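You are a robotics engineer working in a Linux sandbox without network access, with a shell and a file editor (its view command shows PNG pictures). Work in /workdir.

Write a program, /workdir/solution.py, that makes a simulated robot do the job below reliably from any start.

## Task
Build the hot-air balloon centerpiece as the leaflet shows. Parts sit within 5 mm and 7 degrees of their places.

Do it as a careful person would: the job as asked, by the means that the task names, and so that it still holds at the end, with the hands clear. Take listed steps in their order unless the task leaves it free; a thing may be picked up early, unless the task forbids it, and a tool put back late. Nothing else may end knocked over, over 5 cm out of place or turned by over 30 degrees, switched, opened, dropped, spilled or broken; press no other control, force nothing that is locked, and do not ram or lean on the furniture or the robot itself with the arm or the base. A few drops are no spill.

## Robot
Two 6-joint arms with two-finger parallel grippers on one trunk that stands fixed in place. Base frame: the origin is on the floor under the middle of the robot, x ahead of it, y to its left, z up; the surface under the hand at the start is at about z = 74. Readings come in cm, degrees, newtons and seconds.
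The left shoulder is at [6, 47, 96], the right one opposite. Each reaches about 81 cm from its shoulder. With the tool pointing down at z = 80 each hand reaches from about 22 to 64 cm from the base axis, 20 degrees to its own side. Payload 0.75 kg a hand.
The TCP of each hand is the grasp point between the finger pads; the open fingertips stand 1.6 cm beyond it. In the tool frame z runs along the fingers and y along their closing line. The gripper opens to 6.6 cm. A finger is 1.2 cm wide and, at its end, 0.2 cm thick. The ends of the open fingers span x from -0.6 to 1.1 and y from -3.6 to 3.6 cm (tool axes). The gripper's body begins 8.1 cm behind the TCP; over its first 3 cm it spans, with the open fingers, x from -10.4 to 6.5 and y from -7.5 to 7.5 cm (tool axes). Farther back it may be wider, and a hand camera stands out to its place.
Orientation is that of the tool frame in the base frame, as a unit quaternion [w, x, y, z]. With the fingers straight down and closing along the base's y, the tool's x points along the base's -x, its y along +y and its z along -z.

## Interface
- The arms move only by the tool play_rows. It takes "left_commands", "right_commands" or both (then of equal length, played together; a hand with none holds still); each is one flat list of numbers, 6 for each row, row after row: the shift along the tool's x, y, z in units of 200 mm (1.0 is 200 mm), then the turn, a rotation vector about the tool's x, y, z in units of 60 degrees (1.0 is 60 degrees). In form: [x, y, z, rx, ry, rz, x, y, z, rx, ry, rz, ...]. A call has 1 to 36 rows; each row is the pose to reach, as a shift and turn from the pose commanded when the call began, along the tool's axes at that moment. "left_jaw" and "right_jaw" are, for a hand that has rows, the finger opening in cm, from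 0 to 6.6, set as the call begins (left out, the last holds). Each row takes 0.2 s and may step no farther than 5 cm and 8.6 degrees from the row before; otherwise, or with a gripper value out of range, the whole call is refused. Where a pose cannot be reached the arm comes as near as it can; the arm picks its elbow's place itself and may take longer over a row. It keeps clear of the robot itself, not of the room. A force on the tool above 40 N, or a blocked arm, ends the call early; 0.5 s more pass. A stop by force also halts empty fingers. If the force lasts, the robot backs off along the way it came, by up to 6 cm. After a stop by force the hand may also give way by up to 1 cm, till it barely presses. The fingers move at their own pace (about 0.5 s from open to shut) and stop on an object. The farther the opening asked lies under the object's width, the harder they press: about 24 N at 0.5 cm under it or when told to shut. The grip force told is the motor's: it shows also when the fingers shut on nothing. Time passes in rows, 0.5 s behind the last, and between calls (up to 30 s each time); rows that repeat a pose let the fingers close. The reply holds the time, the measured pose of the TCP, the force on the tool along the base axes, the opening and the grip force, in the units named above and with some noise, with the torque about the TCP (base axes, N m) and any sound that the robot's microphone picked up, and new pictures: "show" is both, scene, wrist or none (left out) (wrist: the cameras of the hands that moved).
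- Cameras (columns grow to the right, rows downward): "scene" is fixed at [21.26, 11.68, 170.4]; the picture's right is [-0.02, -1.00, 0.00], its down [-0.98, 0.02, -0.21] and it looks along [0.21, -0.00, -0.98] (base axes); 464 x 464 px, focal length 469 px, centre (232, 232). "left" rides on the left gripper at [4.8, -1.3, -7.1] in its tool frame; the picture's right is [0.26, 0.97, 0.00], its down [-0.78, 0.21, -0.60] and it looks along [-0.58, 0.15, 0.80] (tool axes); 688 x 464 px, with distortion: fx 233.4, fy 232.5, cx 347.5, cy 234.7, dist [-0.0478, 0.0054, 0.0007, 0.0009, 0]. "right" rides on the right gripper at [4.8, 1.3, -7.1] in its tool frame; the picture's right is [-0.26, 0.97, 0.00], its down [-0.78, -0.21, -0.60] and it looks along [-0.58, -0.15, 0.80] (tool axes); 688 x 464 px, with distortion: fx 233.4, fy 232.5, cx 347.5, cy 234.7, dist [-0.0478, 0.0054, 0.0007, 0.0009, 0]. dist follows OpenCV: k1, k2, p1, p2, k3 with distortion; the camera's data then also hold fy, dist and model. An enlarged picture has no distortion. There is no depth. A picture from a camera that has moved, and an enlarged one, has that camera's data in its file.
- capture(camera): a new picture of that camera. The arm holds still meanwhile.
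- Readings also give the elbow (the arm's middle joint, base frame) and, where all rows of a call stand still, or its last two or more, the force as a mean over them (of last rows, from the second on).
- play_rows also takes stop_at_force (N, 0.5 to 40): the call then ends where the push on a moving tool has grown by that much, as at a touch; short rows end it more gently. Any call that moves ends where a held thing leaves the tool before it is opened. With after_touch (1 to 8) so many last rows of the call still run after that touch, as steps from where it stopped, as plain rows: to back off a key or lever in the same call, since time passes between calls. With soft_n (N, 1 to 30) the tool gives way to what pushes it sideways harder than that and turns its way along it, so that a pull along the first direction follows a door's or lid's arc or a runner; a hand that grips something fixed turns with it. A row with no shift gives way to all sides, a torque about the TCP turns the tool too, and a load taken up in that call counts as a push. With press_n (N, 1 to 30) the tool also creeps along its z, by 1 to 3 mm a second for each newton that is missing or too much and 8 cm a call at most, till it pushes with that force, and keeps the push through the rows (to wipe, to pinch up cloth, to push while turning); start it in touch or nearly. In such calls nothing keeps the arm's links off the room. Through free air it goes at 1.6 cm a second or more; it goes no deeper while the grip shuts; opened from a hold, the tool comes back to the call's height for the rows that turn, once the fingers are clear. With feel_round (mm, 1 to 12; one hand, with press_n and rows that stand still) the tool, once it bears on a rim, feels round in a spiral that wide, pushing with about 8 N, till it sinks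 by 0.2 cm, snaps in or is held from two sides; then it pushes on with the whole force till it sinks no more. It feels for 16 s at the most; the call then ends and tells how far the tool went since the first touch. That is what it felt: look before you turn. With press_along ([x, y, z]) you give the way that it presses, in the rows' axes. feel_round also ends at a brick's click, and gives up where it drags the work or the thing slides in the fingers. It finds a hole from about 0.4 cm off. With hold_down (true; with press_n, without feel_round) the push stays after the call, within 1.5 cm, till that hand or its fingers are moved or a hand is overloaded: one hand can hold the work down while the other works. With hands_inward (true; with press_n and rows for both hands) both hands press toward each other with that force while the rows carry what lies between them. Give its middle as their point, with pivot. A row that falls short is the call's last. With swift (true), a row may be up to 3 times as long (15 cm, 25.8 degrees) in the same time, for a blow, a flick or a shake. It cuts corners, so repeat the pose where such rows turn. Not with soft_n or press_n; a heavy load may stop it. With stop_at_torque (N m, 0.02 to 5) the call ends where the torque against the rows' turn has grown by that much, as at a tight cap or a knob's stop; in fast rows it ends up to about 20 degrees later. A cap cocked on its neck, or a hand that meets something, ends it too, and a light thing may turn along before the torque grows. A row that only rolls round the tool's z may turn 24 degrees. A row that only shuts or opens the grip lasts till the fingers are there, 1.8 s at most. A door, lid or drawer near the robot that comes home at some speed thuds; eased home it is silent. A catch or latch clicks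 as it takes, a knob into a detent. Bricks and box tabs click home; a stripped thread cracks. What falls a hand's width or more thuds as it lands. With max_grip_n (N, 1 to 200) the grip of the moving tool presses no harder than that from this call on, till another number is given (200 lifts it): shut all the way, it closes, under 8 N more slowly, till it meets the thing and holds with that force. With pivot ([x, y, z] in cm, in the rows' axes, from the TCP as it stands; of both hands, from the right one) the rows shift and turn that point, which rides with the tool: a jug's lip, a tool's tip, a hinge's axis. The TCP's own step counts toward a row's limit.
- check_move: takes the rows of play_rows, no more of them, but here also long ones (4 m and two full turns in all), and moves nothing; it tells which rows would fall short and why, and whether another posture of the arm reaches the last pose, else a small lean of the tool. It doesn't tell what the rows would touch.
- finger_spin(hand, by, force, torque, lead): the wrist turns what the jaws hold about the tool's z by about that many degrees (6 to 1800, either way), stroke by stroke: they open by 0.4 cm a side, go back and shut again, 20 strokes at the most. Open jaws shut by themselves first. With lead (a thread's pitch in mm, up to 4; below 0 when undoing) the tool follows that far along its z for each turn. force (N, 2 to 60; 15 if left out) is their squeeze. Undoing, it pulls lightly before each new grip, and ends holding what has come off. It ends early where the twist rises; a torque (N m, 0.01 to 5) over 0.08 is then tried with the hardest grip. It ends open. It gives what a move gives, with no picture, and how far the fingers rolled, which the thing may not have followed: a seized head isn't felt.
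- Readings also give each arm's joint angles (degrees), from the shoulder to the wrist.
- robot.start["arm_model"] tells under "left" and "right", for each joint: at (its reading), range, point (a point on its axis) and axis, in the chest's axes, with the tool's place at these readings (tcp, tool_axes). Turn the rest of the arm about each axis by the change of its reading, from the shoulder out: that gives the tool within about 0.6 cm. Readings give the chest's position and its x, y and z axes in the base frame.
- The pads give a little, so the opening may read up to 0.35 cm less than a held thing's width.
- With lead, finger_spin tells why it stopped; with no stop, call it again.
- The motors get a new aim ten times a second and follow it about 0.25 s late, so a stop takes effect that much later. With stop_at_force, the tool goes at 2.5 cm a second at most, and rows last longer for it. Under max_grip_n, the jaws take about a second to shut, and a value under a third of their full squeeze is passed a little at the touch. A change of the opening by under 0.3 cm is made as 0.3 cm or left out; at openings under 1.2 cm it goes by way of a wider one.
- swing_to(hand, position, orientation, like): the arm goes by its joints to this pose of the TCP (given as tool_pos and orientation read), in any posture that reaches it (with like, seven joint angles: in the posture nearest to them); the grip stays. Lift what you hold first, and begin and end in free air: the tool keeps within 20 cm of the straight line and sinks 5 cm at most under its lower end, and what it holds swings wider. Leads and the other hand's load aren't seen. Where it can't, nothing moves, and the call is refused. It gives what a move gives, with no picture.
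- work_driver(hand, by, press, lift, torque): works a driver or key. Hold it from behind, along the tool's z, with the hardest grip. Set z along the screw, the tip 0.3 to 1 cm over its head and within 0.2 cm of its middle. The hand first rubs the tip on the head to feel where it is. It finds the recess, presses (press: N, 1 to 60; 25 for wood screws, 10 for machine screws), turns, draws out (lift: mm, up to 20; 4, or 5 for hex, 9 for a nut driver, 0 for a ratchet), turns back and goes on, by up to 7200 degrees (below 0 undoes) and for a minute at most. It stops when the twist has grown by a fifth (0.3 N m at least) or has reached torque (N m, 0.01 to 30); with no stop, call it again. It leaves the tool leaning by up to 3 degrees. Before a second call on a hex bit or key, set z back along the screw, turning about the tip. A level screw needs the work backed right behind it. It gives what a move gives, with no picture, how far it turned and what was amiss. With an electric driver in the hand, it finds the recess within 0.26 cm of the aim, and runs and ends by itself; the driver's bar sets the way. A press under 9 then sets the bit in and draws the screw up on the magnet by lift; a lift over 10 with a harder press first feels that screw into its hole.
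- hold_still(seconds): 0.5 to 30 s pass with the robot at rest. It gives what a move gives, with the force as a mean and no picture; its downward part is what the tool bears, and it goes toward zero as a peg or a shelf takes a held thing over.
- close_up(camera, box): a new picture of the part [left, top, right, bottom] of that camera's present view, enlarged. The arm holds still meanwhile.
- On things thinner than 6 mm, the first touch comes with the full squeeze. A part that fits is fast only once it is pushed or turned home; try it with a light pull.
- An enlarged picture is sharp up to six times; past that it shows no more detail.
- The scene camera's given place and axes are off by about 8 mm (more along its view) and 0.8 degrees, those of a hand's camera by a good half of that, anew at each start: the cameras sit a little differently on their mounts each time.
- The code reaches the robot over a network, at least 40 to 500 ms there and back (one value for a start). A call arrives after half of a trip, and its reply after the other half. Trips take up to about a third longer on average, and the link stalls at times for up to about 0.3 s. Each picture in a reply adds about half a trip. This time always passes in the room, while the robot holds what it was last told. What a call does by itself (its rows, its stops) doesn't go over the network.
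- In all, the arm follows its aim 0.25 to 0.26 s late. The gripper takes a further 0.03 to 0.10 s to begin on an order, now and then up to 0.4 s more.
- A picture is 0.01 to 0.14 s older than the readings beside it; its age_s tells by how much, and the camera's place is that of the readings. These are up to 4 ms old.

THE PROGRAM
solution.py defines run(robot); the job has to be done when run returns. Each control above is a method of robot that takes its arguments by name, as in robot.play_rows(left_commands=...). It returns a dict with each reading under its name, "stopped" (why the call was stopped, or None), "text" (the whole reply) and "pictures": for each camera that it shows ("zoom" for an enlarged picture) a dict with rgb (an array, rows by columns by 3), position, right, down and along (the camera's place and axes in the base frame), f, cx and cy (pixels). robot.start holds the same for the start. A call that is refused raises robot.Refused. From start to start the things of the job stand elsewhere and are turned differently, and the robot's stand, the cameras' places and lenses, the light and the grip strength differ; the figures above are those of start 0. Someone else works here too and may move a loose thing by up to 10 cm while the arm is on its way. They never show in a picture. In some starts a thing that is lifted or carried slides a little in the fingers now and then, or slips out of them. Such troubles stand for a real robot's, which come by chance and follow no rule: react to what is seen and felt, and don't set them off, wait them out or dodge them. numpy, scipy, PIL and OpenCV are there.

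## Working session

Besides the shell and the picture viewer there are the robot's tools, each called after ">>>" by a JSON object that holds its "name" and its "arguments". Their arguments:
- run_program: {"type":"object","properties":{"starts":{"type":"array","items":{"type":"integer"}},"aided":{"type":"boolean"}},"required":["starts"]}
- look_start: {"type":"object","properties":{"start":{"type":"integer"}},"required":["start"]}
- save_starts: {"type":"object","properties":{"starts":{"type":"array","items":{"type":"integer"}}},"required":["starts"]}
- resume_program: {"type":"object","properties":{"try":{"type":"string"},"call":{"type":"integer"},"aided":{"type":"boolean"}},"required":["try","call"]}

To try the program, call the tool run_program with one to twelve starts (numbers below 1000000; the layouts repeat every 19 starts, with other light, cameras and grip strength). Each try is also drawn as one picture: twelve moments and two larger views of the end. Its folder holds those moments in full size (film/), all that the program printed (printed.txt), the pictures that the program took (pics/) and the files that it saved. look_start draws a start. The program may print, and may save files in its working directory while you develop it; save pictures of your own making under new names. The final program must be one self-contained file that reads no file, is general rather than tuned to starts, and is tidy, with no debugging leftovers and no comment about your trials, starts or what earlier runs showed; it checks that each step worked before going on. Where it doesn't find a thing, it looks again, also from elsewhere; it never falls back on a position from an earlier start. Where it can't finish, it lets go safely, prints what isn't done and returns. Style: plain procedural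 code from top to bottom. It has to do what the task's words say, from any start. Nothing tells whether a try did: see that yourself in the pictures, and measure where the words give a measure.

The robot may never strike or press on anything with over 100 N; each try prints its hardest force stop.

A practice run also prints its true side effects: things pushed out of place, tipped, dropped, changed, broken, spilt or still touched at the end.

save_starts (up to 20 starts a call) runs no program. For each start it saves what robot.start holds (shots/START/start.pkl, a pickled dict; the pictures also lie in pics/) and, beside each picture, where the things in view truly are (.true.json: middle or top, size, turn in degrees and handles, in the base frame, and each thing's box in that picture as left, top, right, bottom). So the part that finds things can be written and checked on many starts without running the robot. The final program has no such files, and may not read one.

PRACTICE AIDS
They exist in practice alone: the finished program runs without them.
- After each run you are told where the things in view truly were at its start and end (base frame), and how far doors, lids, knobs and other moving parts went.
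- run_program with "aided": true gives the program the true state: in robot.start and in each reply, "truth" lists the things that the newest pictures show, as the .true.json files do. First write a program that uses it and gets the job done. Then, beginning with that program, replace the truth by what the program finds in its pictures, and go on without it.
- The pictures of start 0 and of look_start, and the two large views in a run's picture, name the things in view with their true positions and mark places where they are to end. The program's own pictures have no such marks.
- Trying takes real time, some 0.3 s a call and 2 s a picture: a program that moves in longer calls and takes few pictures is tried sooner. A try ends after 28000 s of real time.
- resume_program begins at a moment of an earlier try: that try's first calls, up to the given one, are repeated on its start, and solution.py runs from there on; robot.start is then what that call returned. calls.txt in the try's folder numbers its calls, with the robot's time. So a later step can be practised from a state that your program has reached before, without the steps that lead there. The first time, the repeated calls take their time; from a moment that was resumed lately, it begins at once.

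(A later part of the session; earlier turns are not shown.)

```bash
cd /workdir && cat src/50_parts.py src/60_cal.py src/70_find.py
```

```text
# ---------------------------------------------------------------- the parts and their stands
# Each has its origin in the middle of its lower end. The basket's porch points along its -y.

CORNERS = np.array([(1, -1, 0), (-1, -1, 0), (1, 1, 0), (-1, 1, 0)])
STRAWS = ["straw 1", "straw 2", "straw 3", "straw 4"]
STOCK = {"board": ("sign stand", pose((2.8, 0, 0.7))), "star": ("sign stand", pose((-3.8, 0, 0.6))),
         **{name: ("straw stand", pose(corner * 2.6 + 0.6 * UP)) for name, corner in zip(STRAWS, CORNERS)}}
BASKET_EDGES = np.vstack(
    [rectangle((0, 0, 4), (4.1, 4.1), WOOD, (10, 10), 0.5), ring((0, 0, 4), 2.04, LIGHT, 28, -1),
     polygon([(-3, -5, 1.6), (-3, -7.8, 1.6), (3, -7.8, 1.6), (3, -5, 1.6)], WOOD, (6, 10, 6, 0)),
     rectangle((0, -6.5, 1.6), (1.12, 0.22), LIGHT, (6, 2), 0.08, -1)]
    + [ring(corner * 2.8 + 4 * UP, 0.52, LIGHT, 12, -1) for corner in CORNERS])
BASKET_SHAPE = {"pose": np.eye(4), "blocks": np.array([(0, 0, 2, 4.1, 4.1, 2, 0.4)])}
COLLAR_TOP = np.vstack([rectangle((0, 0, 1.8), (4, 4), LIGHT, (12, 12), 0.9), ring((0, 0, 1.8), 1.94, LIGHT, 28, -1)])
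COLLAR_LOW = rectangle((0, 0, 0.9), (4, 4), ANY, (8, 8), 0.9)
BALLOON_HEIGHTS = np.array([1.3, 2, 3, 4, 5, 6, 7, 8, 9, 10, 10.6, 11.2, 11.5])
BALLOON_RADII = np.array([2.2, 2.3, 2.94, 3.53, 4.17, 4.61, 4.85, 4.78, 4.52, 3.93, 3.3, 2.3, 1.3])
KNOB_SHAPE = {"pose": np.eye(4), "blocks": np.array([(0, 0, 12.3, 1.2, 1.2, 1.0, 1.2)])}


def board_edges():
    angles = np.radians([0, 3, 6, 10, 15, 20, 25, 30, 35, 40, 45, 50, 55, 60, 65, 70, 75, 80, 84, 87, 90])
    radii = np.array([2.7, 2.545, 2.445, 2.38, 2.39, 2.5, 2.68, 2.91, 3.07, 3.17, 3.18])
    quarter = np.r_[radii, radii[-2::-1]][:, None] * np.c_[np.cos(angles), 0 * angles, np.sin(angles)]
    half = np.vstack([[(0.93, 0, -3.7), (1.1, 0, -3.53), (1.1, 0, -2.7)], quarter[13:0:-1] * (1, 1, -1), quarter])
    counts = [0, 3, 0] + [1] * (len(half) - 4)
    return polygon(np.vstack([half, half[-2::-1] * (-1, 1, 1)]) + 3.7 * UP, -LIGHT, counts + counts[::-1] + [8])


def star_edges():
    a, radii = np.radians(90 + 36 * np.arange(10)), np.tile([1.905, 0.955], 5)
    return polygon(np.c_[radii * np.cos(a), 0 * a, 3.69 + radii * np.sin(a)], YELLOW, [4] * 10)


def balloon_seams():
    """The seams between the red and white stripes, and the paper's outward direction at each point."""
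    heights = np.r_[np.linspace(1.6, 10, 15), np.linspace(10.3, 11.35, 5)]
    below, above = (np.interp(heights + d, BALLOON_HEIGHTS, BALLOON_RADII) for d in (-0.1, 0.1))
    radii, flare = (below + above)[:, None] / 2, (above - below)[:, None] / 0.2
    ways = [about("z", np.radians(30 + 30 * k))[:, 0] for k in range(12)]
    seams = [edge_rows(way * radii + heights[:, None] * UP, -(-1) ** k * unit(way * flare + UP), RED)
             for k, way in enumerate(ways)]
    return np.vstack(seams), np.vstack([unit(way - flare * UP) for way in ways])


BOARD_EDGES, STAR_EDGES, (SEAMS, SEAM_NORMALS) = board_edges(), star_edges(), balloon_seams()


def basket_model(eye):
    return only(BASKET_EDGES, in_sight(eye, BASKET_EDGES[:, :3], np.zeros((0, 4)), [BASKET_SHAPE]))


def cup_model(eye):
    heights, rim = np.linspace(0.3, 3.1, 8), ring((0, 0, 3.4), 2.19, YELLOW, 32)
    near = facing(eye, rim) > 0.25
    return np.vstack([only(rim, ~near), only(ring((0, 0, 3.4), 2.12, -YELLOW, 32), near),
                      only(ring((0, 0, 2.86), 2.01, -YELLOW, 32), 0.5 * ~near),
                      flanks(eye, heights, 1.7 + 0.14 * heights, YELLOW),
                      only(low_rim(eye, ring((0, 0, 0), 1.7, ANY, 30), 0.14), 0.3)])


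def collar_model(eye):
    return np.vstack([top_rim(eye, COLLAR_TOP), only(low_rim(eye, COLLAR_LOW), 0.5)])


def straw_model(eye):
    return np.vstack([flanks(eye, np.linspace(0.2, 9.4, 24), 0.5, ANY), low_rim(eye, ring((0, 0, 0), 0.5, ANY, 24)),
                      only(ring((0, 0, 9.6), 0.43, ANY, 20), eye[2] > 11)])


def board_model(eye):
    return plate(eye, BOARD_EDGES, 0.2)


def star_model(eye):
    peg = np.vstack([flanks(eye, np.linspace(0.4, 2, 8), 0.3, ANY), low_rim(eye, ring((0, 0, 0.03), 0.17, ANY, 8))])
    return np.vstack([plate(eye, STAR_EDGES, 0.35), only(peg, abs(unit(eye)[2]) < 0.9)])


def balloon_model(eye):
    seams = only(SEAMS, (unit(eye - SEAMS[:, :3]) * SEAM_NORMALS).sum(1) > 0.3)
    seams = only(seams, in_sight(eye, SEAMS[:, :3], np.zeros((0, 4)), [KNOB_SHAPE]))
    rim, steep = ring((0, 0, 13.15), 1.09, ANY, 28), unit(eye - 13.2 * UP)[2]
    knob = np.vstack([only(rim, facing(eye, rim) * steep < 0), flanks(eye, np.linspace(12, 12.9, 4), 1.09, ANY),
                      only(ring((0, 0, 13.14), 0.32, LIGHT, 16, -1), steep > 0.75)])
    neck = np.vstack([flanks(eye, np.linspace(0.4, 1.0, 4), 1.9, ANY), low_rim(eye, ring((0, 0, 0), 1.7, ANY, 32))])
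    return np.vstack([seams, only(knob, steep > -0.3), only(neck, unit(eye)[2] < 0.55)])


def stand_model(half, height, parts):
    """The model of a stand with the parts that it holds, each a model and its pose on the stand."""
    rim = rectangle((0, 0, height), half, WOOD, [int(6 + 3 * size) for size in half], 0.4)

    def model(eye):
        edges = np.vstack([rim] + [placed(part(apply(inv(T), eye)), T) for part, T in parts])
        return only(edges, np.where(edges[:, 2] == height, 1, 0.5 * (edges[:, 2] > height + 0.2)))
    return model


def grips(point, turns, pitches):
    """Frames of the tool for fingertips that meet at a point and close along a thing's y, turned about its z."""
    return [pose(turn=(0, 0, turn)) @ pose(point, (0, 180 - pitch, 0)) @ pose(turn=(0, 0, flip)) @ pose((-0.3, 0, -1.55))
            for turn in turns for pitch in pitches for flip in (0, 180)]


def catalogue():
    """For each kind of thing: its model and how exact that is, its blocks, the turn after which it looks
    the same, its tint (red and blue against green) on a ring of some radius and height, and how it is
    gripped: the tool's frames, the width between the fingers, their opening and their force."""
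    mild, wide = (0, 12, -12, 24, -24), (0, 15, -15, 30, -30, 45, -45)
    kinds = {
        "basket": dict(model=basket_model, blocks=[(0, 0, 2, 4.1, 4.1, 2, 0.4), (0, -5.95, 0.8, 3, 1.85, 0.8, 0.1)],
                       period=360, tint=(0.33, -0.53), spot=(3.0, 4), grips=grips((0, 3.07, 2.7), (0, 90, 180, 270), mild),
                       width=2.05, opening=4.0, force=30),
        "cup": dict(model=cup_model, blocks=[(0, 0, 2.5, 2.2, 2.2, 0.9, 2.2), (0, 0, 0.8, 1.9, 1.9, 0.8, 1.9)], slack=0.07,
                    period=20, tint=(0.15, -0.9), spot=(2.05, 3.4), grips=grips((0, 0, 2.4), (0,), wide[:5]),
                    width=4.2, opening=6.6, force=10),
        "collar": dict(model=collar_model, blocks=[(0, 0, 1.35, 4, 4, 0.45, 0.9)], period=90, tint=(0.03, -0.07), shade=1,
                       spot=(3.0, 1.8), grips=grips((0, 2.97, 0.6), (0,), mild), width=2.05, opening=4.0, force=25),
        "straw": dict(model=straw_model, blocks=[(0, 0, 4.8, 0.5, 0.5, 4.8, 0.5)], period=20, tint=(-0.6, 0.7),
                      spot=(0.3, 0), grips=grips((0, 0, 7.55), (0,), wide), width=0.9, opening=2.6, force=20),
        "board": dict(model=board_model, blocks=[(0, 0, 3.7, 2.6, 0.2, 2.7, 0), (0, 0, 0.5, 1.1, 0.2, 0.5, 0)],
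                      period=360, tint=(0, 0), spot=(1.9, 0), grips=grips((0, 0, 3.95), (0,), wide),
                      width=0.3, opening=2.2, force=20),
        "star": dict(model=star_model, blocks=[(0, 0, 3.9, 1.8, 0.35, 1.7, 0), (0, 0, 1.1, 0.3, 0.3, 1.1, 0.3)],
                     period=180, tint=(0.3, -1.2), spot=(0.6, 0), grips=grips((0, 0, 3.35), (0,), wide),
                     width=0.62, opening=2.4, force=20),
        "balloon": dict(model=balloon_model, slack=0.05, period=60, tint=(1.15, -0.13), spot=(2.6, 10.6), span=2.8,
                        blocks=[(0, 0, z, r, r, h, r) for z, r, h in [
                            (0.65, 1.9, 0.65), (2.15, 2.6, 0.85), (4, 3.9, 1), (7.5, 4.9, 2.5), (10.4, 3.7, 0.4),
                            (11.1, 2.6, 0.3), (12.3, 1.1, 0.9)]],
                        grips=grips((0, 0, 11.85), (0, 20, 40), wide[:5]), width=1.8, opening=4.2, force=6, soft=2.2,
                        rests=[pose(0.7 * UP)], doubt=(0.3, 0.3, 0.3, 1.5, 1.5, 3)),
        "straw stand": dict(model=stand_model((4.5, 4.5), 2.7, [(straw_model, STOCK[name][1]) for name in STRAWS]),
                            blocks=[(0, 0, 1.35, 4.5, 4.5, 1.35, 0.3)], period=90, tint=(0.22, -0.28), spot=(3.6, 2.7)),
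        "sign stand": dict(model=stand_model((6.5, 2.0), 1.7, [(board_model, STOCK["board"][1]), (star_model, STOCK["star"][1])]),
                           blocks=[(0, 0, 0.85, 6.5, 2.0, 0.85, 0.3)], period=360, tint=(0.22, -0.28), spot=(1.3, 1.7), span=5),
    }
    return {kind: {"slack": 0.0, "shade": 0, "span": 1.2, "soft": 0, "rests": [np.eye(4)], "doubt": (0.3, 0.3, 0.15, 0.4, 0.4, 1.5),
                   "loose": kind in ("basket", "cup", "collar"), **facts, "kind": kind, "pose": None,
                   "blocks": np.array(facts["blocks"], float)} for kind, facts in kinds.items()}


# ---------------------------------------------------------------- finding the arms' errors
# A fix is a hand camera's sighting of a thing that stands level at a known height. The fixes of one
# series show a thing at one and the same place.

ERROR_SPREAD = np.array([1.0, 0.6, 0.6, 3, 3, 3, 0.7, 0.7, 0.5, 0.35, 0.35, 0.45, 0.45, 0.45, 0.45])


def add_fix(job, arm, view, sighting, series):
    noise = np.linalg.inv(sighting["knowledge"] + 1e-4 * np.eye(6)) + np.diag([0.05] * 3 + [0.12] * 3) ** 2
    noise[:3, :3] += np.eye(3) * sighting["thing"]["slack"] ** 2
    job["fixes"].append({"arm": arm, "q": view["q"], "seen": inv(view["pose"]) @ sighting["found"], "series": series,
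                         "weight": np.linalg.inv(np.linalg.cholesky(noise)), "trust": 1.0})


def seen_pose(fix, errors):
    return true_tool(fix["arm"], fix["q"], errors) @ camera_on_tool(fix["arm"], errors) @ fix["seen"]


def calibrate(job):
    """Finds the errors of both arms under which all fixes agree."""
    arms = list(job["arms"].values())
    series = list({id(fix["series"]): fix["series"] for fix in job["fixes"]}.values())
    column = {id(each): 15 * k for k, each in enumerate(arms)} | {id(each): 30 + 3 * k for k, each in enumerate(series)}
    size = 30 + 3 * len(series)
    for turn in range(3):
        A = np.diag(np.r_[ERROR_SPREAD ** -2, ERROR_SPREAD ** -2, np.full(size - 30, 1e-3)])
        b = A @ np.r_[arms[0]["errors"], arms[1]["errors"], np.zeros(size - 30)]
        for fix in job["fixes"]:
            thing, errors = fix["series"]["pose"], fix["arm"]["errors"]
            if np.abs(errors - fix.get("at", 99)).max() > 0.3:
                fix["at"], fix["slopes"] = errors, slopes(lambda e: step_to(thing, seen_pose(fix, e)), errors, [0.01] * 15)[1]
            J, k = np.zeros((6, size)), column[id(fix["arm"])]
            J[:, k:k + 15] = fix["slopes"]
            J[[0, 1, 5], column[id(fix["series"])] + np.arange(3)] = -1
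            miss, J = fix["weight"] @ step_to(thing, seen_pose(fix, errors)), fix["weight"] @ J
            if turn:
                fix["trust"] = 1 / (1 + miss @ miss / 30)
            A += fix["trust"] * J.T @ J
            b += fix["trust"] * J.T @ miss
        step = -np.linalg.solve(A, b)
        for arm in arms:
            arm["errors"] = arm["errors"] + step[column[id(arm)]:][:15]
        for each in series:
            x, y, yaw = step[column[id(each)]:][:3]
            each["pose"] = nudged(each["pose"], [x, y, 0, 0, 0, yaw])


# ---------------------------------------------------------------- finding things

AREA = np.array([(24, -40), (68, 46)])
STANDING = (0.5, 0.5, 0.12, 0.4, 0.4, 3)


class Stuck(Exception):
    """The job cannot go on."""


def set_pose(job, thing, T):
    """Notes where a thing is, and with a stand where its parts are."""
    thing["pose"] = T
    for name, (stand, place) in STOCK.items():
        if stand == thing["name"]:
            job["things"][name]["pose"] = T @ place


def outline(thing, T=None):
    return apply(thing["pose"] if T is None else T, thing_balls(thing)[:, :3])


def tinted_places(view, thing, rest, count):
    """The places on the table round which a picture is most like a thing's tint."""
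    radius, height = thing["spot"]
    xs, ys = (np.arange(low, high, 0.25) for low, high in AREA.T)
    grid = np.dstack([*np.meshgrid(xs, ys), np.full((len(ys), len(xs)), TABLE + apply(rest, height * UP)[2])])
    pixels = project(view, grid)
    colour = np.log(sample(blurred(view, 0.7), pixels))
    off = norm(colour[..., ::2] - colour[..., 1:2] - thing["tint"]) / (0.15 + 0.3 * norm(thing["tint"]))
    lighter = colour[..., 1] - np.median(colour[..., 1])
    like = np.exp(-off ** 2) * in_picture(view, pixels) * np.clip(1 + 2 * thing["shade"] * lighter - abs(thing["shade"]), 0, 1)
    apart = np.hypot(*np.meshgrid(np.arange(-16, 17), np.arange(-16, 17))) * 0.25
    rim, middle = np.exp(-((apart - radius) / 0.5) ** 2), np.exp(-(apart / 0.6) ** 2)
    like = cv2.filter2D(like, -1, rim / rim.sum() - 0.5 * (radius > 2) * middle / middle.sum())
    peaks = (like == cv2.dilate(like, np.ones((17, 17)))) & (like > 0.06)
    return [np.r_[place[:2], TABLE] for place in grid[peaks][np.argsort(-like[peaks])[:count]]]


def recognise(job, view, thing, rests):
    """The likeliest sighting of a thing anywhere on the table, at rest in one of some ways."""
    guesses = []
    for rest in rests:
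        period = thing["period"] if rest[2, 2] > 0.9 else 360
        turns = np.arange(0, period, 6.0) if period > 20 else (0,)
        for place in tinted_places(view, thing, rest, 4):
            guesses.append(search(view, thing, nudged(rest, place), thing["span"], turns, int(5 * min(thing["span"], 3)) + 4))
    spread = (0.5, 0.5, 0.05, 0.05, 0.05, 4)
    view["drift"] = np.abs(np.r_[view["pose"][:3, 2], 0.5, 0.5, 0.5])
    sightings = [fit(job, [view], [body(dict(thing, pose=T), spread)], capture=0.6)
                 for _, T in sorted(guesses, key=lambda each: -each[0])[:3]]
    sure = [each for each in sightings if each["share"] > 0.62 and each["in view"] > 0.6]
    return max(sure, key=lambda each: each["share"], default=None)


def park(job, arm):
    outward = np.sign(arm["shoulder"][1])
    q = joints_for(arm, pointing(arm["shoulder"] + (29, 6 * outward, 12), 12 * outward))
    return np.abs(q - arm["q"]).max() < 5 or travel(job, arm, q)


def patch(x, y, size):
    return np.array([(x, y, TABLE + 2)]) + CORNERS * size


def overviews(job):
    """Pictures of the whole table, one after the other: from the scene's camera, then from the hands'."""
    for arm in job["arms"].values():
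        park(job, arm)
    for y in (5, -18, 28):
        yield zoom(job, None, patch(46, y, 19), 0)
    for heading, slant in ((40, 25), (75, 35), (10, 10)):
        for arm in job["arms"].values():
            outward = np.sign(arm["shoulder"][1])
            for y in (-18, 0) if outward < 0 else (26, 8):
                if aim_camera(job, arm, patch(45, y, 15), -outward * heading, slant, 38):
                    yield zoom(job, arm, patch(45, y, 18), 0)
            park(job, arm)


def find(job, things):
    """Seeks things all over the table."""
    for thing in things:
        thing["pose"] = thing["series"] = None
    for view in overviews(job):
        for thing in things:
            sighting = thing["pose"] is None and recognise(job, view, thing, thing["rests"])
            if sighting:
                set_pose(job, thing, sighting["found"])
        if all(thing["pose"] is not None for thing in things):
            return
    raise Stuck("I cannot find the " + " and the ".join(thing["kind"] for thing in things if thing["pose"] is None))


def refine(job, view, thing, span, spread):
    """The sighting of a thing within span of where it is thought to be, or None."""
    sighting = fit(job, [view], [body(thing, spread)])
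    for reach in (min(span, 1.0), span)[:1 + (span > 1)]:
        if sighting["share"] < 0.8:
            turns = np.arange(-2, 3) * 2.0 * min(reach, 2) if thing["period"] > 20 else (0,)
            T = search(view, thing, thing["pose"], reach, turns, 25)[1]
            other = fit(job, [view], [body(dict(thing, pose=T), spread)], tries=4)
            sighting = max(sighting, other, key=lambda each: each["share"])
    return sighting if sighting["share"] > 0.55 else None


def look(job, arm, thing, span=1.0):
    """Looks at a thing from where the hand is, and notes its pose. Tells whether it was seen."""
    sighting = refine(job, zoom(job, arm, outline(thing), span), thing, span, STANDING)
    if sighting:
        set_pose(job, thing, sighting["found"])
    return bool(sighting)


def take_fix(job, arm, thing):
    """Looks at a thing that stands level and learns the arm's errors from it. Tells whether it was seen."""
    known_well = sum(fix["arm"] is arm for fix in job["fixes"]) > 2
    span = 1.5 if known_well and thing["series"] else 3.5 if known_well else 6.0
    points = np.vstack([outline(thing), apply(thing["pose"], thing["model"](50 * UP)[:, :3])])
    view = zoom(job, arm, points, min(span, 4))
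    sighting = refine(job, view, thing, span, (1, 1, 1, 4, 4, 5))
    if not sighting:
        return False
    level = levelled(sighting["found"])
    level[2, 3] = thing["rests"][0][2, 3] + TABLE
    if not thing["series"] or known_well and thing["loose"] and norm(level[:3, 3] - thing["series"]["pose"][:3, 3]) > 2:
        thing["series"] = {"pose": level}
    add_fix(job, arm, view, sighting, thing["series"])
    calibrate(job)
    for each in known(job):
        if each["series"]:
            set_pose(job, each, each["series"]["pose"])
    return True


def study(job, arm, thing, viewpoints):
    """Takes fixes on a thing from viewpoints: (heading against the arm's own, slant, distance, roll)."""
    park(job, other_arm(job, arm))
    misses, seen = 0, 0
    for turn, slant, distance, roll in list(viewpoints) + [(30, 15, 24, 0), (-30, 30, 24, 0), (0, 5, 28, 0)]:
        if seen == len(viewpoints):
            break
        heading = bearing(arm, thing["pose"][:3, 3]) + turn
        if aim_camera(job, arm, outline(thing), heading, slant, distance, roll, [thing]) and take_fix(job, arm, thing):
            seen, misses = seen + 1, 0
        else:
            misses += 1
            if misses == 1 + (not thing["loose"]):
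                find(job, [thing])
    if not seen:
        raise Stuck("I cannot see the " + thing["kind"] + " well")


def nearest_arm(job, thing):
    return min(job["arms"].values(), key=lambda arm: norm(arm["shoulder"] - thing["pose"][:3, 3]))


def fence(job):
    """Keeps the arms off the table, the trunk, and all that may stand beside and behind the parts."""
    points = np.vstack([outline(thing) for thing in known(job)])
    low, high = points.min(0), points.max(0)
    right, left = min(low[1] - 2.5, -33), max(high[1] + 2.5, 42)
    job["room"] = [{"pose": np.eye(4), "blocks": np.array([
        (50, 0, TABLE - 10, 60, 120, 10, 0), (0, 0, 60, 18, 70, 24, 0),
        (60, right - 30, 80, 38, 30, 11, 0), (60, left + 30, 80, 38, 30, 11, 0)])},
        {"pose": pose((high[0] + 0.5, 0, TABLE), (0, 28, 0)), "blocks": np.array([(10, 0, 15, 10, 60, 15, 0)])}]


def survey(job):
    """Finds all things, and with them how far the arms' readings are off."""
    things = job["things"]
    fixed, loose = ([things[name] for name in names] for names in (
        ("straw stand", "balloon", "sign stand"), ("basket", "cup", "collar")))
    find(job, fixed + loose)
    for arm in job["arms"].values():
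        anchor = min(fixed, key=lambda thing: norm(arm["shoulder"] - thing["pose"][:3, 3]))
        study(job, arm, anchor, [(0, 15, 26, 0), (0, 15, 24, 80), (0, 15, 24, -80), (30, 40, 26, 0)])
    for thing in sorted(fixed + loose, key=lambda thing: thing["pose"][1, 3]):
        if not thing["series"]:
            study(job, nearest_arm(job, thing), thing, [(0, 20, 24, 0)])
    base = levelled(things["balloon"]["pose"])
    things["balloon stand"] = {"name": "balloon stand", "series": None, "pose": base,
                               "blocks": np.array([(0, 0, 0.3, 4.9, 4.9, 1, 4.9)])}
    fence(job)
```

```bash
cd /workdir && cat src/80_handle.py src/85_insert.py src/90_main.py
```

```text
# ---------------------------------------------------------------- picking and setting down

IN_HAND = np.array([0.25, 0.08, 0.25, 1.5, 4, 2])
FINGERTIPS = pose((0.3, 0, 1.0))


def along(job, arm, poses, free=True, step=0.5, **options):
    """Moves the tool through poses in straight lines. Tells why it was stopped, if it was."""
    path, last = [], tool(arm)
    for T in poses:
        leg = step_to(last, T)
        count = int(max(norm(leg[:3]) / step, norm(leg[3:]) / min(4, 20 * step))) + 1
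        path += [joints_for(arm, nudged(last, leg * (k + 1) / count)) for k in range(count)]
        last = T
    return follow(job, arm, path, free, **options)


def settle(job, arm, T, point, within, tries):
    """Goes to a pose again and again, till a point that rides with the tool is that near its place."""
    for _ in range(tries):
        if along(job, arm, [T]):
            return False
        if norm((apply(tool(arm), point) - apply(T, point)) * (1, 1, 0.5)) < within:
            break
    return True


def set_jaw(job, arm, opening, force=None):
    options = {arm["side"] + "_jaw": opening, **({"max_grip_n": force} if force else {})}
    play(job, arm, [backward(arm, arm["command"])] * (10 if force else 4), **options)


def twins(thing, T):
    """The poses in which a thing looks the same as at T."""
    return [T @ pose(turn=(0, 0, angle)) for angle in np.arange(0, 360, thing["period"])]


def easiest(job, arm, thing, options):
    """Of some (cost, pose of the tool, tag), the one that the arm reaches best with room for the open hand."""
    rated = []
    for cost, T, tag in options:
        postures = [joints_for(arm, each) for each in (T, T @ pose((0, 0, -4)), lifted(T, 4))]
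        margin, q = min(ease(arm, q) for q in postures), postures[0]
        if margin > -8:
            rated.append((cost + max(0, 25 - margin) ** 2 / 200 + abs(q[5]) / 120 + abs(q[3]) / 60, postures, tag))
    best = (np.inf, None)
    for cost, postures, tag in sorted(rated, key=lambda each: each[0]):
        if cost >= best[0]:
            break
        clear = room(job, arm, postures, thing["opening"], [thing], False).min()
        if clear > -0.15:
            best = min(best, (cost + 2 * max(0, 1 - clear) ** 2, tag), key=lambda each: each[0])
    return best


def plan_carry(job, thing, goals, arms):
    """The best arm, grip and goal for taking a thing to one of some (cost, pose)."""
    plans = []
    for arm in arms:
        for grip in thing["grips"]:
            pick_cost, start = easiest(job, arm, thing, [(0, T @ grip, T) for T in twins(thing, thing["pose"])])
            if start is not None:
                cost, goal = easiest(job, arm, thing, [(cost, T @ grip, T) for cost, goal in goals for T in twins(thing, goal)])
                slant = np.degrees(np.arccos(np.clip(-grip[2, 2], -1, 1)))
                plans.append((pick_cost + cost + slant / 40, arm, grip, start, goal))
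    cost, arm, grip, start, goal = min(plans, key=lambda plan: plan[0], default=(np.inf,) * 5)
    if cost == np.inf:
        raise Stuck("no hand can take the " + thing["kind"] + " to its place")
    thing["pose"] = start
    return arm, grip, goal


def holds(arm):
    return abs(arm["gap"] - arm["load"]["width"]) < 0.2 + 0.2 * arm["load"]["width"]


def see_load(job, arm, host=None, watcher=None):
    """Looks how a thing lies in the fingers, and where its host is. Tells whether both were seen."""
    thing = arm["load"]
    thing["pose"] = tool(arm) @ arm["grip"]
    views = pictures_of(job, arm, thing, host, watcher)
    for doubt, tries in ((1, 8), (3, 30)):
        squash = max(0.01, 0.9 * (1 - arm["gap"] / thing["soft"])) if thing["soft"] else 0
        bodies = [body(thing, IN_HAND * doubt, tool(arm) @ FINGERTIPS, squash)]
        bodies += [body(host, np.array(host["doubt"]) * (doubt, doubt, 1, 1, 1, doubt))] if host else []
        fit(job, views, bodies, tries)
        if min(each["share"] for each in bodies) > 0.55:
            break
    for each in bodies:
        if each["share"] > 0.45:
            each["thing"]["pose"] = each["found"]
    arm["grip"] = inv(tool(arm)) @ thing["pose"]
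    return min(each["share"] for each in bodies) > 0.45


def pictures_of(job, arm, thing, host, watcher):
    points = np.vstack([outline(each) for each in (thing, host) if each])
    views = [zoom(job, arm, points, 0.8)]
    if watcher:
        views.append(zoom(job, watcher, points, 0.8))
        views[1]["drift"] = np.array([0.2, 0.2, 0.2, 0.3, 0.3, 0.3])
    return views


def let_go(job, arm):
    """Opens the fingers without strain in the arm, and draws them back."""
    thing = arm["load"]
    follow(job, arm, [arm["q"]], False)
    set_jaw(job, arm, thing["opening"])
    thing["pose"], arm["load"] = tool(arm) @ arm["grip"], None
    along(job, arm, [tool(arm) @ pose((0, 0, -2.5)), lifted(tool(arm) @ pose((0, 0, -4)), 1)], step=0.7)


def pick(job, arm, thing, grip):
    """Grips a thing and lifts it. Tells whether the hand holds it; if not, its pose may be unknown."""
    planned, back = thing["pose"], pose((0, 0, -4))
    if not travel(job, arm, joints_for(arm, planned @ grip @ back), **{arm["side"] + "_jaw": thing["opening"]}):
        return False
    if not look(job, arm, thing, 2.0):
        thing["pose"] = None
        return False
    moved = step_to(planned, thing["pose"])
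    if norm(moved[:3]) > 1.2 or norm(moved[3:]) > 8:
        return False
    T = thing["pose"] @ grip
    settle(job, arm, T @ pose((0, 0, -2.6)), FINGERTIPS[:3, 3], 0.15, 3)
    there = settle(job, arm, T, FINGERTIPS[:3, 3], 0.12, 4) and look(job, arm, thing, 0.5)
    if there and norm(step_to(thing["pose"] @ grip, tool(arm))[:3]) < 0.6:
        set_jaw(job, arm, 0, thing["force"])
        arm["load"], arm["grip"], thing["series"] = thing, inv(tool(arm)) @ thing["pose"], None
        if holds(arm):
            along(job, arm, [lifted(tool(arm), 2.2), lifted(tool(arm), 3.5)], False, 0.4)
        if holds(arm):
            return True
        let_go(job, arm)
    else:
        along(job, arm, [T @ back])
    if not look(job, arm, thing, 3.0):
        thing["pose"] = None
    return False


def take(job, thing, goals, arms=SIDES):
    """Picks a thing up for one of some (cost, pose). Gives the arm that holds it and the pose chosen."""
    for _ in range(6):
        if thing["pose"] is None:
            find(job, [thing])
            arm = nearest_arm(job, thing)
            if aim_camera(job, arm, outline(thing), bearing(arm, thing["pose"][:3, 3]), 15, 20, 0, [thing]):
                look(job, arm, thing, 3.5)
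        for arm in job["arms"].values():
            park(job, arm)
        arm, grip, goal = plan_carry(job, thing, goals, [job["arms"][side] for side in arms])
        if pick(job, arm, thing, grip):
            return arm, goal
    raise Stuck("I cannot pick up the " + thing["kind"])


def carry(job, arm, T):
    """Takes the load to a pose in free air. Tells whether it is there and still held."""
    return travel(job, arm, joints_for(arm, T @ inv(arm["grip"]))) and holds(arm)


def give_up_load(job, arm):
    """After the load has left the fingers: its place is no longer known."""
    thing, arm["load"] = arm["load"], None
    thing["pose"] = None
    set_jaw(job, arm, thing["opening"])
    along(job, arm, [lifted(tool(arm), 3)])


def shift(job, thing, goals):
    """Moves a thing to one of some (cost, pose) on the table."""
    arm, goal = take(job, thing, goals)
    if carry(job, arm, lifted(goal, 2)):
        see_load(job, arm)
        along(job, arm, [lifted(goal, height) @ inv(arm["grip"]) for height in (1.0, -0.25)], False, 0.25)
    if not holds(arm):
        give_up_load(job, arm)
        find(job, [thing])
        return
    let_go(job, arm)
    thing["pose"] = goal
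    if not look(job, arm, thing, 3.0):
        find(job, [thing])


def gap_between(thing, T, others):
    """How far a thing at T keeps from others, seen from above."""
    points = outline(thing, T)
    return min(distances(others, np.c_[points[:, :2], np.full(len(points), TABLE + z)]).min() for z in (1.3, 3, 7))


def place_basket(job):
    """Stands the basket where both hands reach it, with its porch to the right hand. Clears that place first."""
    things, right = job["things"], job["arms"]["right"]
    basket, loose = things["basket"], [things["cup"], things["collar"]]
    for _ in range(7):
        spots = []
        for x in (33, 34.5, 36):
            for y in np.arange(-4, 7, 1.5):
                T = pose((x, y, TABLE), (0, 0, bearing(right, (x, y)) - 90))
                if gap_between(basket, T, standing(job, basket, *loose)) > 4:
                    blocking = [thing for thing in loose if gap_between(basket, T, [thing]) < 2]
                    spots.append((np.hypot(x - 34.5, y - 2) + 6 * len(blocking), T, blocking))
        _, T, blocking = min(spots, key=lambda spot: spot[0])
        off = step_to(T, basket["pose"])
        if blocking:
            thing = blocking[0]
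            others = standing(job, thing) + [dict(basket, pose=T)]
            places = [nudged(thing["pose"], (x - thing["pose"][0, 3], y - thing["pose"][1, 3], 0))
                      for x in np.arange(32, 50, 2.0) for y in np.arange(-26, 32, 2.0)]
            places = sorted(((norm(P[:3, 3] - thing["pose"][:3, 3]) / 10, P) for P in places
                             if gap_between(thing, P, others) > 3.5), key=lambda place: place[0])
            shift(job, thing, places[:8])
        elif norm(off[:3]) > 1.5 or abs(off[5]) > 10:
            shift(job, basket, [(4 * bool(turn) + abs(turn) / 30, nudged(T, (0, 0, 0, 0, 0, turn))) for turn in range(-150, 181, 30)
                                if gap_between(basket, nudged(T, (0, 0, 0, 0, 0, turn)), standing(job, basket)) > 1])
        else:
            return
    raise Stuck("I cannot stand the basket where both hands reach it")


# ---------------------------------------------------------------- joining the parts
# The leaflet's steps: the part, its host, its pose on the host, how deep it goes in, the half width of
# its lower end, by how much it leans while that end finds the opening, and whether the other hand has
# to watch it because the holding hand's camera does not see that end.

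STEPS = [("board", "basket", pose((0, -6.5, 0.6)), 1.0, 0.2, 15, True),
         ("cup", "basket", pose((0, 0, 2.2)), 1.8, 1.7, 0, False),
         *[(name, "basket", pose(corner * 2.8 + 1.8 * UP), 2.2, 0.5, 18, False) for name, corner in zip(STRAWS, CORNERS)],
         ("collar", "basket", pose((0, 0, 10.5)), 0.9, 4.0, 0, True),
         ("balloon", "collar", pose((0, 0, 0.5)), 1.3, 1.9, 0, True),
         ("star", "balloon", pose((0, 0, 11.6)), 1.6, 0.3, 0, True)]


def leaning(mouth, way, aside, height, lean):
    """The pose of a part whose lower end is aside and above an opening, and whose top leans the same way."""
    return mouth @ pose(way * aside + height * UP, np.cross(UP, way) * lean)


def choose_lean(job, arm, host, mouth, lean):
    """The way to lean a part that leaves most room, in the axes of the opening."""
    angles = (90, 270) if arm["load"]["kind"] == "board" else range(0, 360, 30)
    rated = []
    for way in [about("z", np.radians(angle))[:, 0] for angle in angles]:
        postures = [joints_for(arm, leaning(mouth, way, -0.3, height, lean) @ inv(arm["grip"])) for height in (0, 2.5)]
        homeward = mouth[:3, :3] @ way @ unit(arm["shoulder"] - mouth[:3, 3])
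        rated.append((min(room(job, arm, postures, but=[host]).min(), 1.0) + 0.3 * homeward
                      + min(25, *[ease(arm, q) for q in postures]) / 15, way))
    return max(rated, key=lambda each: each[0])[1]


def post_watcher(job, watcher, thing, host, mouth):
    points = apply(mouth, np.vstack([CORNERS * 1.5, CORNERS * 1.5 + 2.5 * UP]) + 0.2 * UP)
    distance = 13 + np.ptp(outline(thing)[:, 2]) * 0.5
    return aim_camera(job, watcher, points, bearing(watcher, mouth[:3, 3]), 62, distance, 0, [thing, host])


def insert(job, arm, host, seat, depth, half, lean, watched):
    """Puts the held part into its host. Tells whether it went home."""
    thing, lip = arm["load"], seat @ pose(depth * UP)
    way = choose_lean(job, arm, host, host["pose"] @ lip, lean) if lean else np.array([1.0, 0, 0])
    aside, clearance = -0.3 * bool(lean) * min(1, half / 0.3), half * np.sin(np.radians(lean))

    def at(aside, height, part=1.0):
        return leaning(host["pose"] @ lip, way, aside, height, lean * part) @ inv(arm["grip"])

    def tip():
        return apply(inv(host["pose"] @ lip), thing["pose"][:3, 3])

    if not carry(job, arm, at(aside, 2.5) @ arm["grip"]):
        return False
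    watcher = other_arm(job, arm)
    if not (watched and post_watcher(job, watcher, thing, host, host["pose"] @ lip)):
        watcher = None
    for _ in range(8):
        if not holds(arm) or not see_load(job, arm, host, watcher):
            return False
        if norm(tip()[:2] - way[:2] * aside) > 0.5 or tip()[2] > 1.5 + clearance:
            settle(job, arm, at(aside, 0.6 + clearance), arm["grip"][:3, 3], 0.15, 3)
            see_load(job, arm, host, watcher)
        settle(job, arm, at(aside, 0.35 + clearance), arm["grip"][:3, 3], 0.07, 8)
        path = [at(aside + 0.05, 0), at(0.2, -0.3), at(0.15, -0.45, 0.5), at(0.05, -0.8, 0)] if lean else [at(0, -0.7)]
        along(job, arm, path, False, 0.1)
        see_load(job, arm, host, watcher)
        if tip()[2] < -0.3 and norm(tip()[:2]) < 0.4:
            for push in (0.25, 0.7, 1.3):
                along(job, arm, [at(0, -depth - push, 0)], False, 0.2)
                see_load(job, arm, host, watcher)
                if tip()[2] < 0.15 - depth:
                    let_go(job, arm)
                    return True
        along(job, arm, [lifted(tool(arm), 0.9 - min(0, tip()[2]))], False, 0.2)
        along(job, arm, [at(aside, 0.9 + clearance)])
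    return False


def in_place(job, arm, thing, host, seat):
    """Looks whether a part sits on its host as it should."""
    views = pictures_of(job, arm, thing, host, None)
    bodies = [body(thing, (0.2, 0.2, 0.3, 2, 2, 3)), body(host, host["doubt"])]
    fit(job, views, bodies, 8)
    if bodies[0]["share"] < 0.5:
        thing["pose"] = None
        return False
    thing["pose"] = bodies[0]["found"]
    off = inv(bodies[1]["found"] @ seat) @ thing["pose"]
    return norm(off[:3, 3]) < 0.4 and tilt_of(off) < 5 and (thing["period"] <= 20 or abs(wrap(yaw_of(off), thing["period"])) < 5)


def join(job, name, host_name, seat, *how):
    thing, host = job["things"][name], job["things"][host_name]
    for _ in range(4):
        upright = pose(turn=(0, 0, yaw_of(job["things"]["basket"]["pose"]) - yaw_of(host["pose"])))
        arm, goal = take(job, thing, [(0, host["pose"] @ upright @ seat)])
        if insert(job, arm, host, inv(host["pose"]) @ goal, *how):
            if in_place(job, arm, thing, host, upright @ seat):
                return
        elif not holds(arm):
            give_up_load(job, arm)
        else:
            break
    raise Stuck("the " + thing["kind"] + " does not go into its place")


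# ---------------------------------------------------------------- the job

def begin(robot):
    job = {"robot": robot, "arms": {side: make_arm(robot.start, side) for side in SIDES}, "things": {}, "fixes": []}
    for side, arm in job["arms"].items():
        take_readings(arm, robot.start)
        arm["command"] = forward(arm, arm["q"])
        arm["camera"] = inv(arm["command"]) @ camera_pose(robot.start["pictures"][side])
    kinds = catalogue()
    for name in ["basket", *[step[0] for step in STEPS], "straw stand", "sign stand"]:
        job["things"][name] = dict(kinds["straw" if name in STRAWS else name], name=name, series=None)
    job["room"] = [{"pose": pose((20, 0, TABLE)), "blocks": np.array([(40, 0, 0, 40, 100, 16, 0), (-20, 0, 0, 20, 70, 10, 0)])}]
    return job


def prepare(job):
    survey(job)
    place_basket(job)
    for arm in job["arms"].values():
        study(job, arm, job["things"]["basket"], [(0, 15, 18, 0), (0, 10, 17, 80), (0, 10, 17, -80), (40, 35, 17, 0),
                                                   (-40, 35, 17, 0), (0, 60, 17, 0)])


def run(robot):
    job = begin(robot)
    prepare(job)
    for step in STEPS:
        join(job, *step)
    for arm in job["arms"].values():
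        park(job, arm)
```

```bash
cd /workdir && cat dv.py tmp/f1.py solution.py; cat last.sh lv.sh mont.py; ls runs | tail -15
```

```text
import pickle,json,sys,os
from sol import *
np.set_printoptions(precision=2,suppress=True,linewidth=220)
def setup(robot):
    job=dict(robot=robot,arms={s:make_arm(robot.start,s) for s in SIDES})
    for s,a in job['arms'].items():
        take_readings(a,robot.start); a['command']=forward(a,a['q'])
        a['camera']=inv(a['command'])@camera_pose(robot.start['pictures'][s]); a['fixes']=[]; a['error_spread']=ERROR_SPREAD.copy(); a['error_mean']=np.zeros(15)
    return job
def hand(p,heading=0,tilt=0,roll=0):
    """tool at p, camera on the side opposite to heading, tilted toward heading"""
    return pose(p,(0,0,heading))@pose(turn=(0,180-tilt,0))@pose(turn=(0,0,roll))
def goto(job,a,T,**kw):
    q=joints_for(a,T); q0=a['q']
    if ease(a,q)<-8: print('HARD',q); return 'hard'
    n=int(np.abs(q-q0).max()/4)+1
    return follow(job,a,[q0+(q-q0)*(k+1)/n for k in range(n)],**kw)
def truth(robot,name,k=0): return [t for t in robot.start['truth'] if name in t['name']][k]
def draw(V,E,good=None,scale=1,im=None):
    if im is None: im=cv2.resize(np.clip(V['rgb'][...,::-1]-10,0,255).astype(np.uint8),None,fx=scale,fy=scale,interpolation=cv2.INTER_CUBIC)
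    for i,u in enumerate(project(V,E[:,:3])):
        if not E[i,9]: continue
        cv2.circle(im,tuple(int(v) for v in np.clip(((u+0.5)*scale-0.5)*16,-1e6,1e6)),18,(0,255,0) if good is None or good[i] else (255,0,255),-1,cv2.LINE_AA,4)
    return im
def grid(ims,cols,out,scale=1):
    h=max(i.shape[0] for i in ims);w=max(i.shape[1] for i in ims); rows=(len(ims)+cols-1)//cols
    M=np.zeros((rows*h,cols*w,3),np.uint8)
    for k,i in enumerate(ims): M[k//cols*h:k//cols*h+i.shape[0],k%cols*w:k%cols*w+i.shape[1]]=i
    if scale!=1: M=cv2.resize(M,None,fx=scale,fy=scale,interpolation=cv2.INTER_AREA)
    cv2.imwrite(out,M)
def bgr(V): return np.clip(V['rgb'][...,::-1]-10,0,255).astype(np.uint8)
def quickcal(job,a,B,log=None):
    ser=dict(pose=B.copy(),expected=B.copy(),spread=0.05); c=B[:3,3]
    az=np.degrees(np.arctan2(*(c-a['shoulder'])[1::-1]))
    for k,(z,tilt,head,roll) in enumerate([(93,10,0,0),(91,5,0,90),(91,5,0,-90),(89,25,0,0),(90,20,70,0),(90,20,-70,0),(98,10,0,0),(88,0,0,0)]):
        T=hand(c,az+head,tilt,roll)@pose((-1.5,0,-(z-78)))
        goto(job,a,T); V=zoom(job,a,apply(B,BASKET_EDGES[:,:3]),2.5 if k==0 else 1)
        m,T=search(V,basket_model,ser['pose'],3 if k<2 else 1.5,(-5,0,5)); f=fit_pose([V],basket_model,T,[1,1,1,5,5,5],(20,12,8,4,3))
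        if log is not None: log.append(f"{a['side']} {m:.2f} {f['share']:.2f} {step_to(B,f['pose'])}")
        if f['share']>0.5: add_fix(a,V,f,ser); calibrate(a)
    if log is not None: log.append(str(a['errors']))
def ortho(V,O,u,v,ur,vr,s=50,gain=1.0,step=1):
    a=np.arange(ur[0],ur[1],1/s); b=np.arange(vr[1],vr[0],-1/s)
    P=np.array(O)+a[None,:,None]*np.array(u)+b[:,None,None]*np.array(v)
    im=np.clip((sample(V['rgb'],project(V,P))[...,::-1]-10)*gain,0,255).astype(np.uint8).copy(); ov=im.copy()
    for x in np.arange(np.ceil(ur[0]),ur[1],step):
        X=int(round((x-ur[0])*s)); cv2.line(ov,(X,0),(X,im.shape[0]),(255,255,0)); cv2.putText(im,f'{x:g}',(X+2,12),0,0.4,(0,255,255))
    for y in np.arange(np.ceil(vr[0]),vr[1],step):
        Y=int(round((vr[1]-y)*s)); cv2.line(ov,(0,Y),(im.shape[1],Y),(255,255,0)); cv2.putText(im,f'{y:g}',(2,Y-2),0,0.4,(0,255,255))
    return cv2.addWeighted(im,0.7,ov,0.3,0)
LOG=[]
def log(*a):
    with open('log.txt','a') as f: f.write(' '.join(str(x) for x in a)+'\n')
def save(job,name):
    pickle.dump({k:v for k,v in job.items() if k not in ('robot','reply','things')}|{'things':{n:{k:v for k,v in t.items() if k!='model'} for n,t in job['things'].items()}},open(name+'.job','wb')); log('SAVED',name,'t',job['reply']['t'])
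def load(robot,path):
    job=pickle.load(open(path,'rb')); job['robot']=robot; job['reply']=robot.start
    K=catalogue()
    for t in job['things'].values(): t.update({k:v for k,v in K[t['kind']].items() if k!='pose'})
    for a in job['arms'].values():
        if a['load']: a['load']=job['things'][a['load']['name']]
    return job
def line_to(job,a,T,step=0.5,free=True,**kw):
    A=tool(a); s=step_to(A,T); n=int(max(norm(s[:3])/step,norm(s[3:])/4))+1
    return follow(job,a,[joints_for(a,nudged(A,s*(k+1)/n)) for k in range(n)],free,**kw)
def jaw(job,a,g,**kw):
    kw[a['side']+'_jaw']=g
    return play(job,a,[backward(a,a['command'])]*6,**kw)
def tr(reply,name): return [(t['centre'],t['yaw'],t.get('tilt')) for t in reply.get('truth',[]) if name in t['name']]
N=[0]
def shot(job,a,pts,m,tag):
    name=a['side'] if a else 'scene'; rb=job['robot']; keep={}
    class W:
        start=job.get('start',rb.start)
        def close_up(s,**k): keep['r']=rb.close_up(**k); return keep['r']
    V=zoom(dict(job,robot=W()),a,pts,m); V['truth']=keep['r'].get('truth'); V['tools']={s:tool(x) for s,x in job['arms'].items()}
    N[0]+=1; cv2.imwrite(f'v{N[0]:02d}_{tag}.png',bgr(V)); pickle.dump(V,open(f'v{N[0]:02d}_{tag}.pkl','wb')); return V
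def state(job,a):
    r=job['reply']; s=a['side']
    return f"t {r['t']} tool {tool(a)[:3,3]} F {r[s+'_contact_force']} gap {r[s+'_finger_gap']} grip {r[s+'_grip_force']} stopped {r['stopped']}"

def tru(V,name,near=None):
    c=[t for t in V['truth'] if name in t['name']]
    if not c: return None
    t=min(c,key=lambda t:norm(np.array(t['centre'])-near)) if near is not None else c[0]
    return t['centre'],t['yaw'],t['tilt'],t['foot_top_z']
def inhand(V,T,S,model=None):
    tipf=pose((0.3,0,1.4))
    C=[T@tipf@pose((x,0,0),(0,p,0))@inv(tipf)@S for x,p in ((0,0),(0,2.5),(0,-2.5),(.15,0),(-.15,0),(0,5),(0,-5))]; best=None
    for c in C:
        f=fit_pose([V],model,c,[.3,.3,.2,2,2,1e-3],(12,8,4,3))
        if best is None or f['share']>best['share']: best=f
        if best['share']>0.85: break
    return best

def blk(*rows): return np.array(rows,float)
BL=dict(basket=blk((0,0,-2,4.1,4.1,2,0.4),(0,-5.95,-3.2,3,1.85,0.8,0.1)),collar=blk((0,0,0.9,4,4,0.9,1)),cup=blk((0,0,1.7,2.2,2.2,1.7,2.2)),
 straw=blk((0,0,4.8,.5,.5,4.8,.5)),board=blk((0,0,3.2,2.7,.2,3.2,0)),star=blk((0,0,2.8,1.9,.35,2.8,0)),balloon=blk((0,0,6,5,5,6,5),(0,0,12.5,.8,.8,.7,.8)),
 s1=blk((0,0,-1,4.6,4.6,1,0)),s2=blk((0,0,-1,6.3,2,1,0)))
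def devworld(job):
    st=job['start']['truth']; job['things']={}
    for a in job['arms'].values(): a['load']=None
    def add(n,k,T): job['things'][n]=dict(name=n,blocks=BL[k],pose=T)
    k=0
    for t in st:
        T=pose(t['centre'][:2]+[t['foot_top_z'][0]],(0,0,t['yaw'])); n=t['name']
        if 'basket' in n: add('basket','basket',T@pose((0,1.85,4)))
        elif 'straw' in n: add(f'straw{k}','straw',T); k+=1
        else:
            for key,kind in (('collar','collar'),('mint cup','cup'),('chalk','board'),('star t','star'),('paper bal','balloon')):
                if key in n: add(kind,kind,T)
    job['room']=[dict(pose=np.eye(4),blocks=blk((40,0,64,60,100,10,0),(0,0,60,18,70,25,0),(50,-70,80,30,29,12,0))),dict(pose=pose((60,0,74),(0,30,0)),blocks=blk((10,0,15,10,40,15,0)))]
def ld(r,n):
    import glob
    V=pickle.load(open(glob.glob(f'/workdir/runs/{r}/v{n:02d}_*.pkl')[0],'rb')); V['blurred']={}; V.setdefault('drift',np.zeros(6)); V.setdefault('balls',np.zeros((0,4))); return V
def true_poses(st):
    out={}; k=0
    for t in st:
        T=pose(t['centre'][:2]+[t['foot_top_z'][0]],(0,0,t['yaw'])); n=t['name']
        if 'balloon basket' in n: out['basket']=T@pose((0,1.85,0))
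        elif 'blue straw' in n: k+=1; out[f'straw {k}']=T
        else:
            for key,kind in (('balloon collar','collar'),('mint cup','cup'),('small chalk','board'),('gold star t','star'),('paper bal','balloon')):
                if key in n: out[kind]=T
    if k==4: out['straw stand']=pose([*np.mean([out[f'straw {k}'][:2,3] for k in (1,2,3,4)],0),74])
    if 'board' in out: out['sign stand']=nudged(out['board'],[0,2.85,-0.7])
    return out
import sys,time; sys.path.insert(0,'/workdir')
from dv import *
K=catalogue(); job=dict(things={})
for s in range(19,29):
    Vs=[ld(f'018_start{s}',k) for k in (1,2,3)]; TP=true_poses(pickle.load(open(f'runs/018_start{s}/parked.job','rb'))['start']['truth']); t0=time.time(); line=''
    for n in ('basket','cup','collar','balloon','straw stand','sign stand'):
        th=dict(K[n],name=n); line+=f' | {n[:4]}'
        for V in Vs:
            f=recognise(job,V,th,th['rests'])
            if f is None: line+='    -  '; continue
            e=step_to(TP[n],f['found']); ok=norm(e[:2])<3.5 and (th['period']<=20 or abs(wrap(yaw_of(f['found'])-yaw_of(TP[n]),th['period']))<5)
            line+=f" {'+' if ok else 'x'}{f['share']*100:3.0f}/{f['in view']*9:1.0f}"
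    print(s,line,round(time.time()-t0))
import sys; sys.path.insert(0,'/workdir')
from dv import *
def run(robot):
    job=begin(robot)
    for a in job['arms'].values(): log(park(job,a))
    job['start']=robot.start
    for k,y in enumerate((-18,5,28)): shot(job,None,[(x,y+d,76) for x in (27,66) for d in (-18,18)],0,'scene')
    save(job,'parked')
ls -d /workdir/runs/* | sort | tail -${1:-1}
# montage of v*.png of the newest run
d=${2:-$(sh /workdir/last.sh)}; python3 /workdir/mont.py /workdir/tmp/a.png ${3:-3} ${1:-0.8} $d/v*.png
import sys
from PIL import Image
def mont(files, out, cols, scale=1.0):
    ims=[Image.open(f).convert('RGB') for f in files]
    w=max(i.width for i in ims); h=max(i.height for i in ims)
    rows=(len(ims)+cols-1)//cols
    M=Image.new('RGB',(w*cols,h*rows))
    for k,i in enumerate(ims): M.paste(i,((k%cols)*w,(k//cols)*h))
    if scale!=1: M=M.resize((int(M.width*scale),int(M.height*scale)),Image.LANCZOS)
    M.save(out)
if __name__=='__main__':
    mont(sys.argv[4:], sys.argv[1], int(sys.argv[2]), float(sys.argv[3]))
013_start5
014_start5
015_start5
016_start5
017_start14
018_start19
018_start20
018_start21
018_start22
018_start23
018_start24
018_start25
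018_start26
018_start27
018_start28
```

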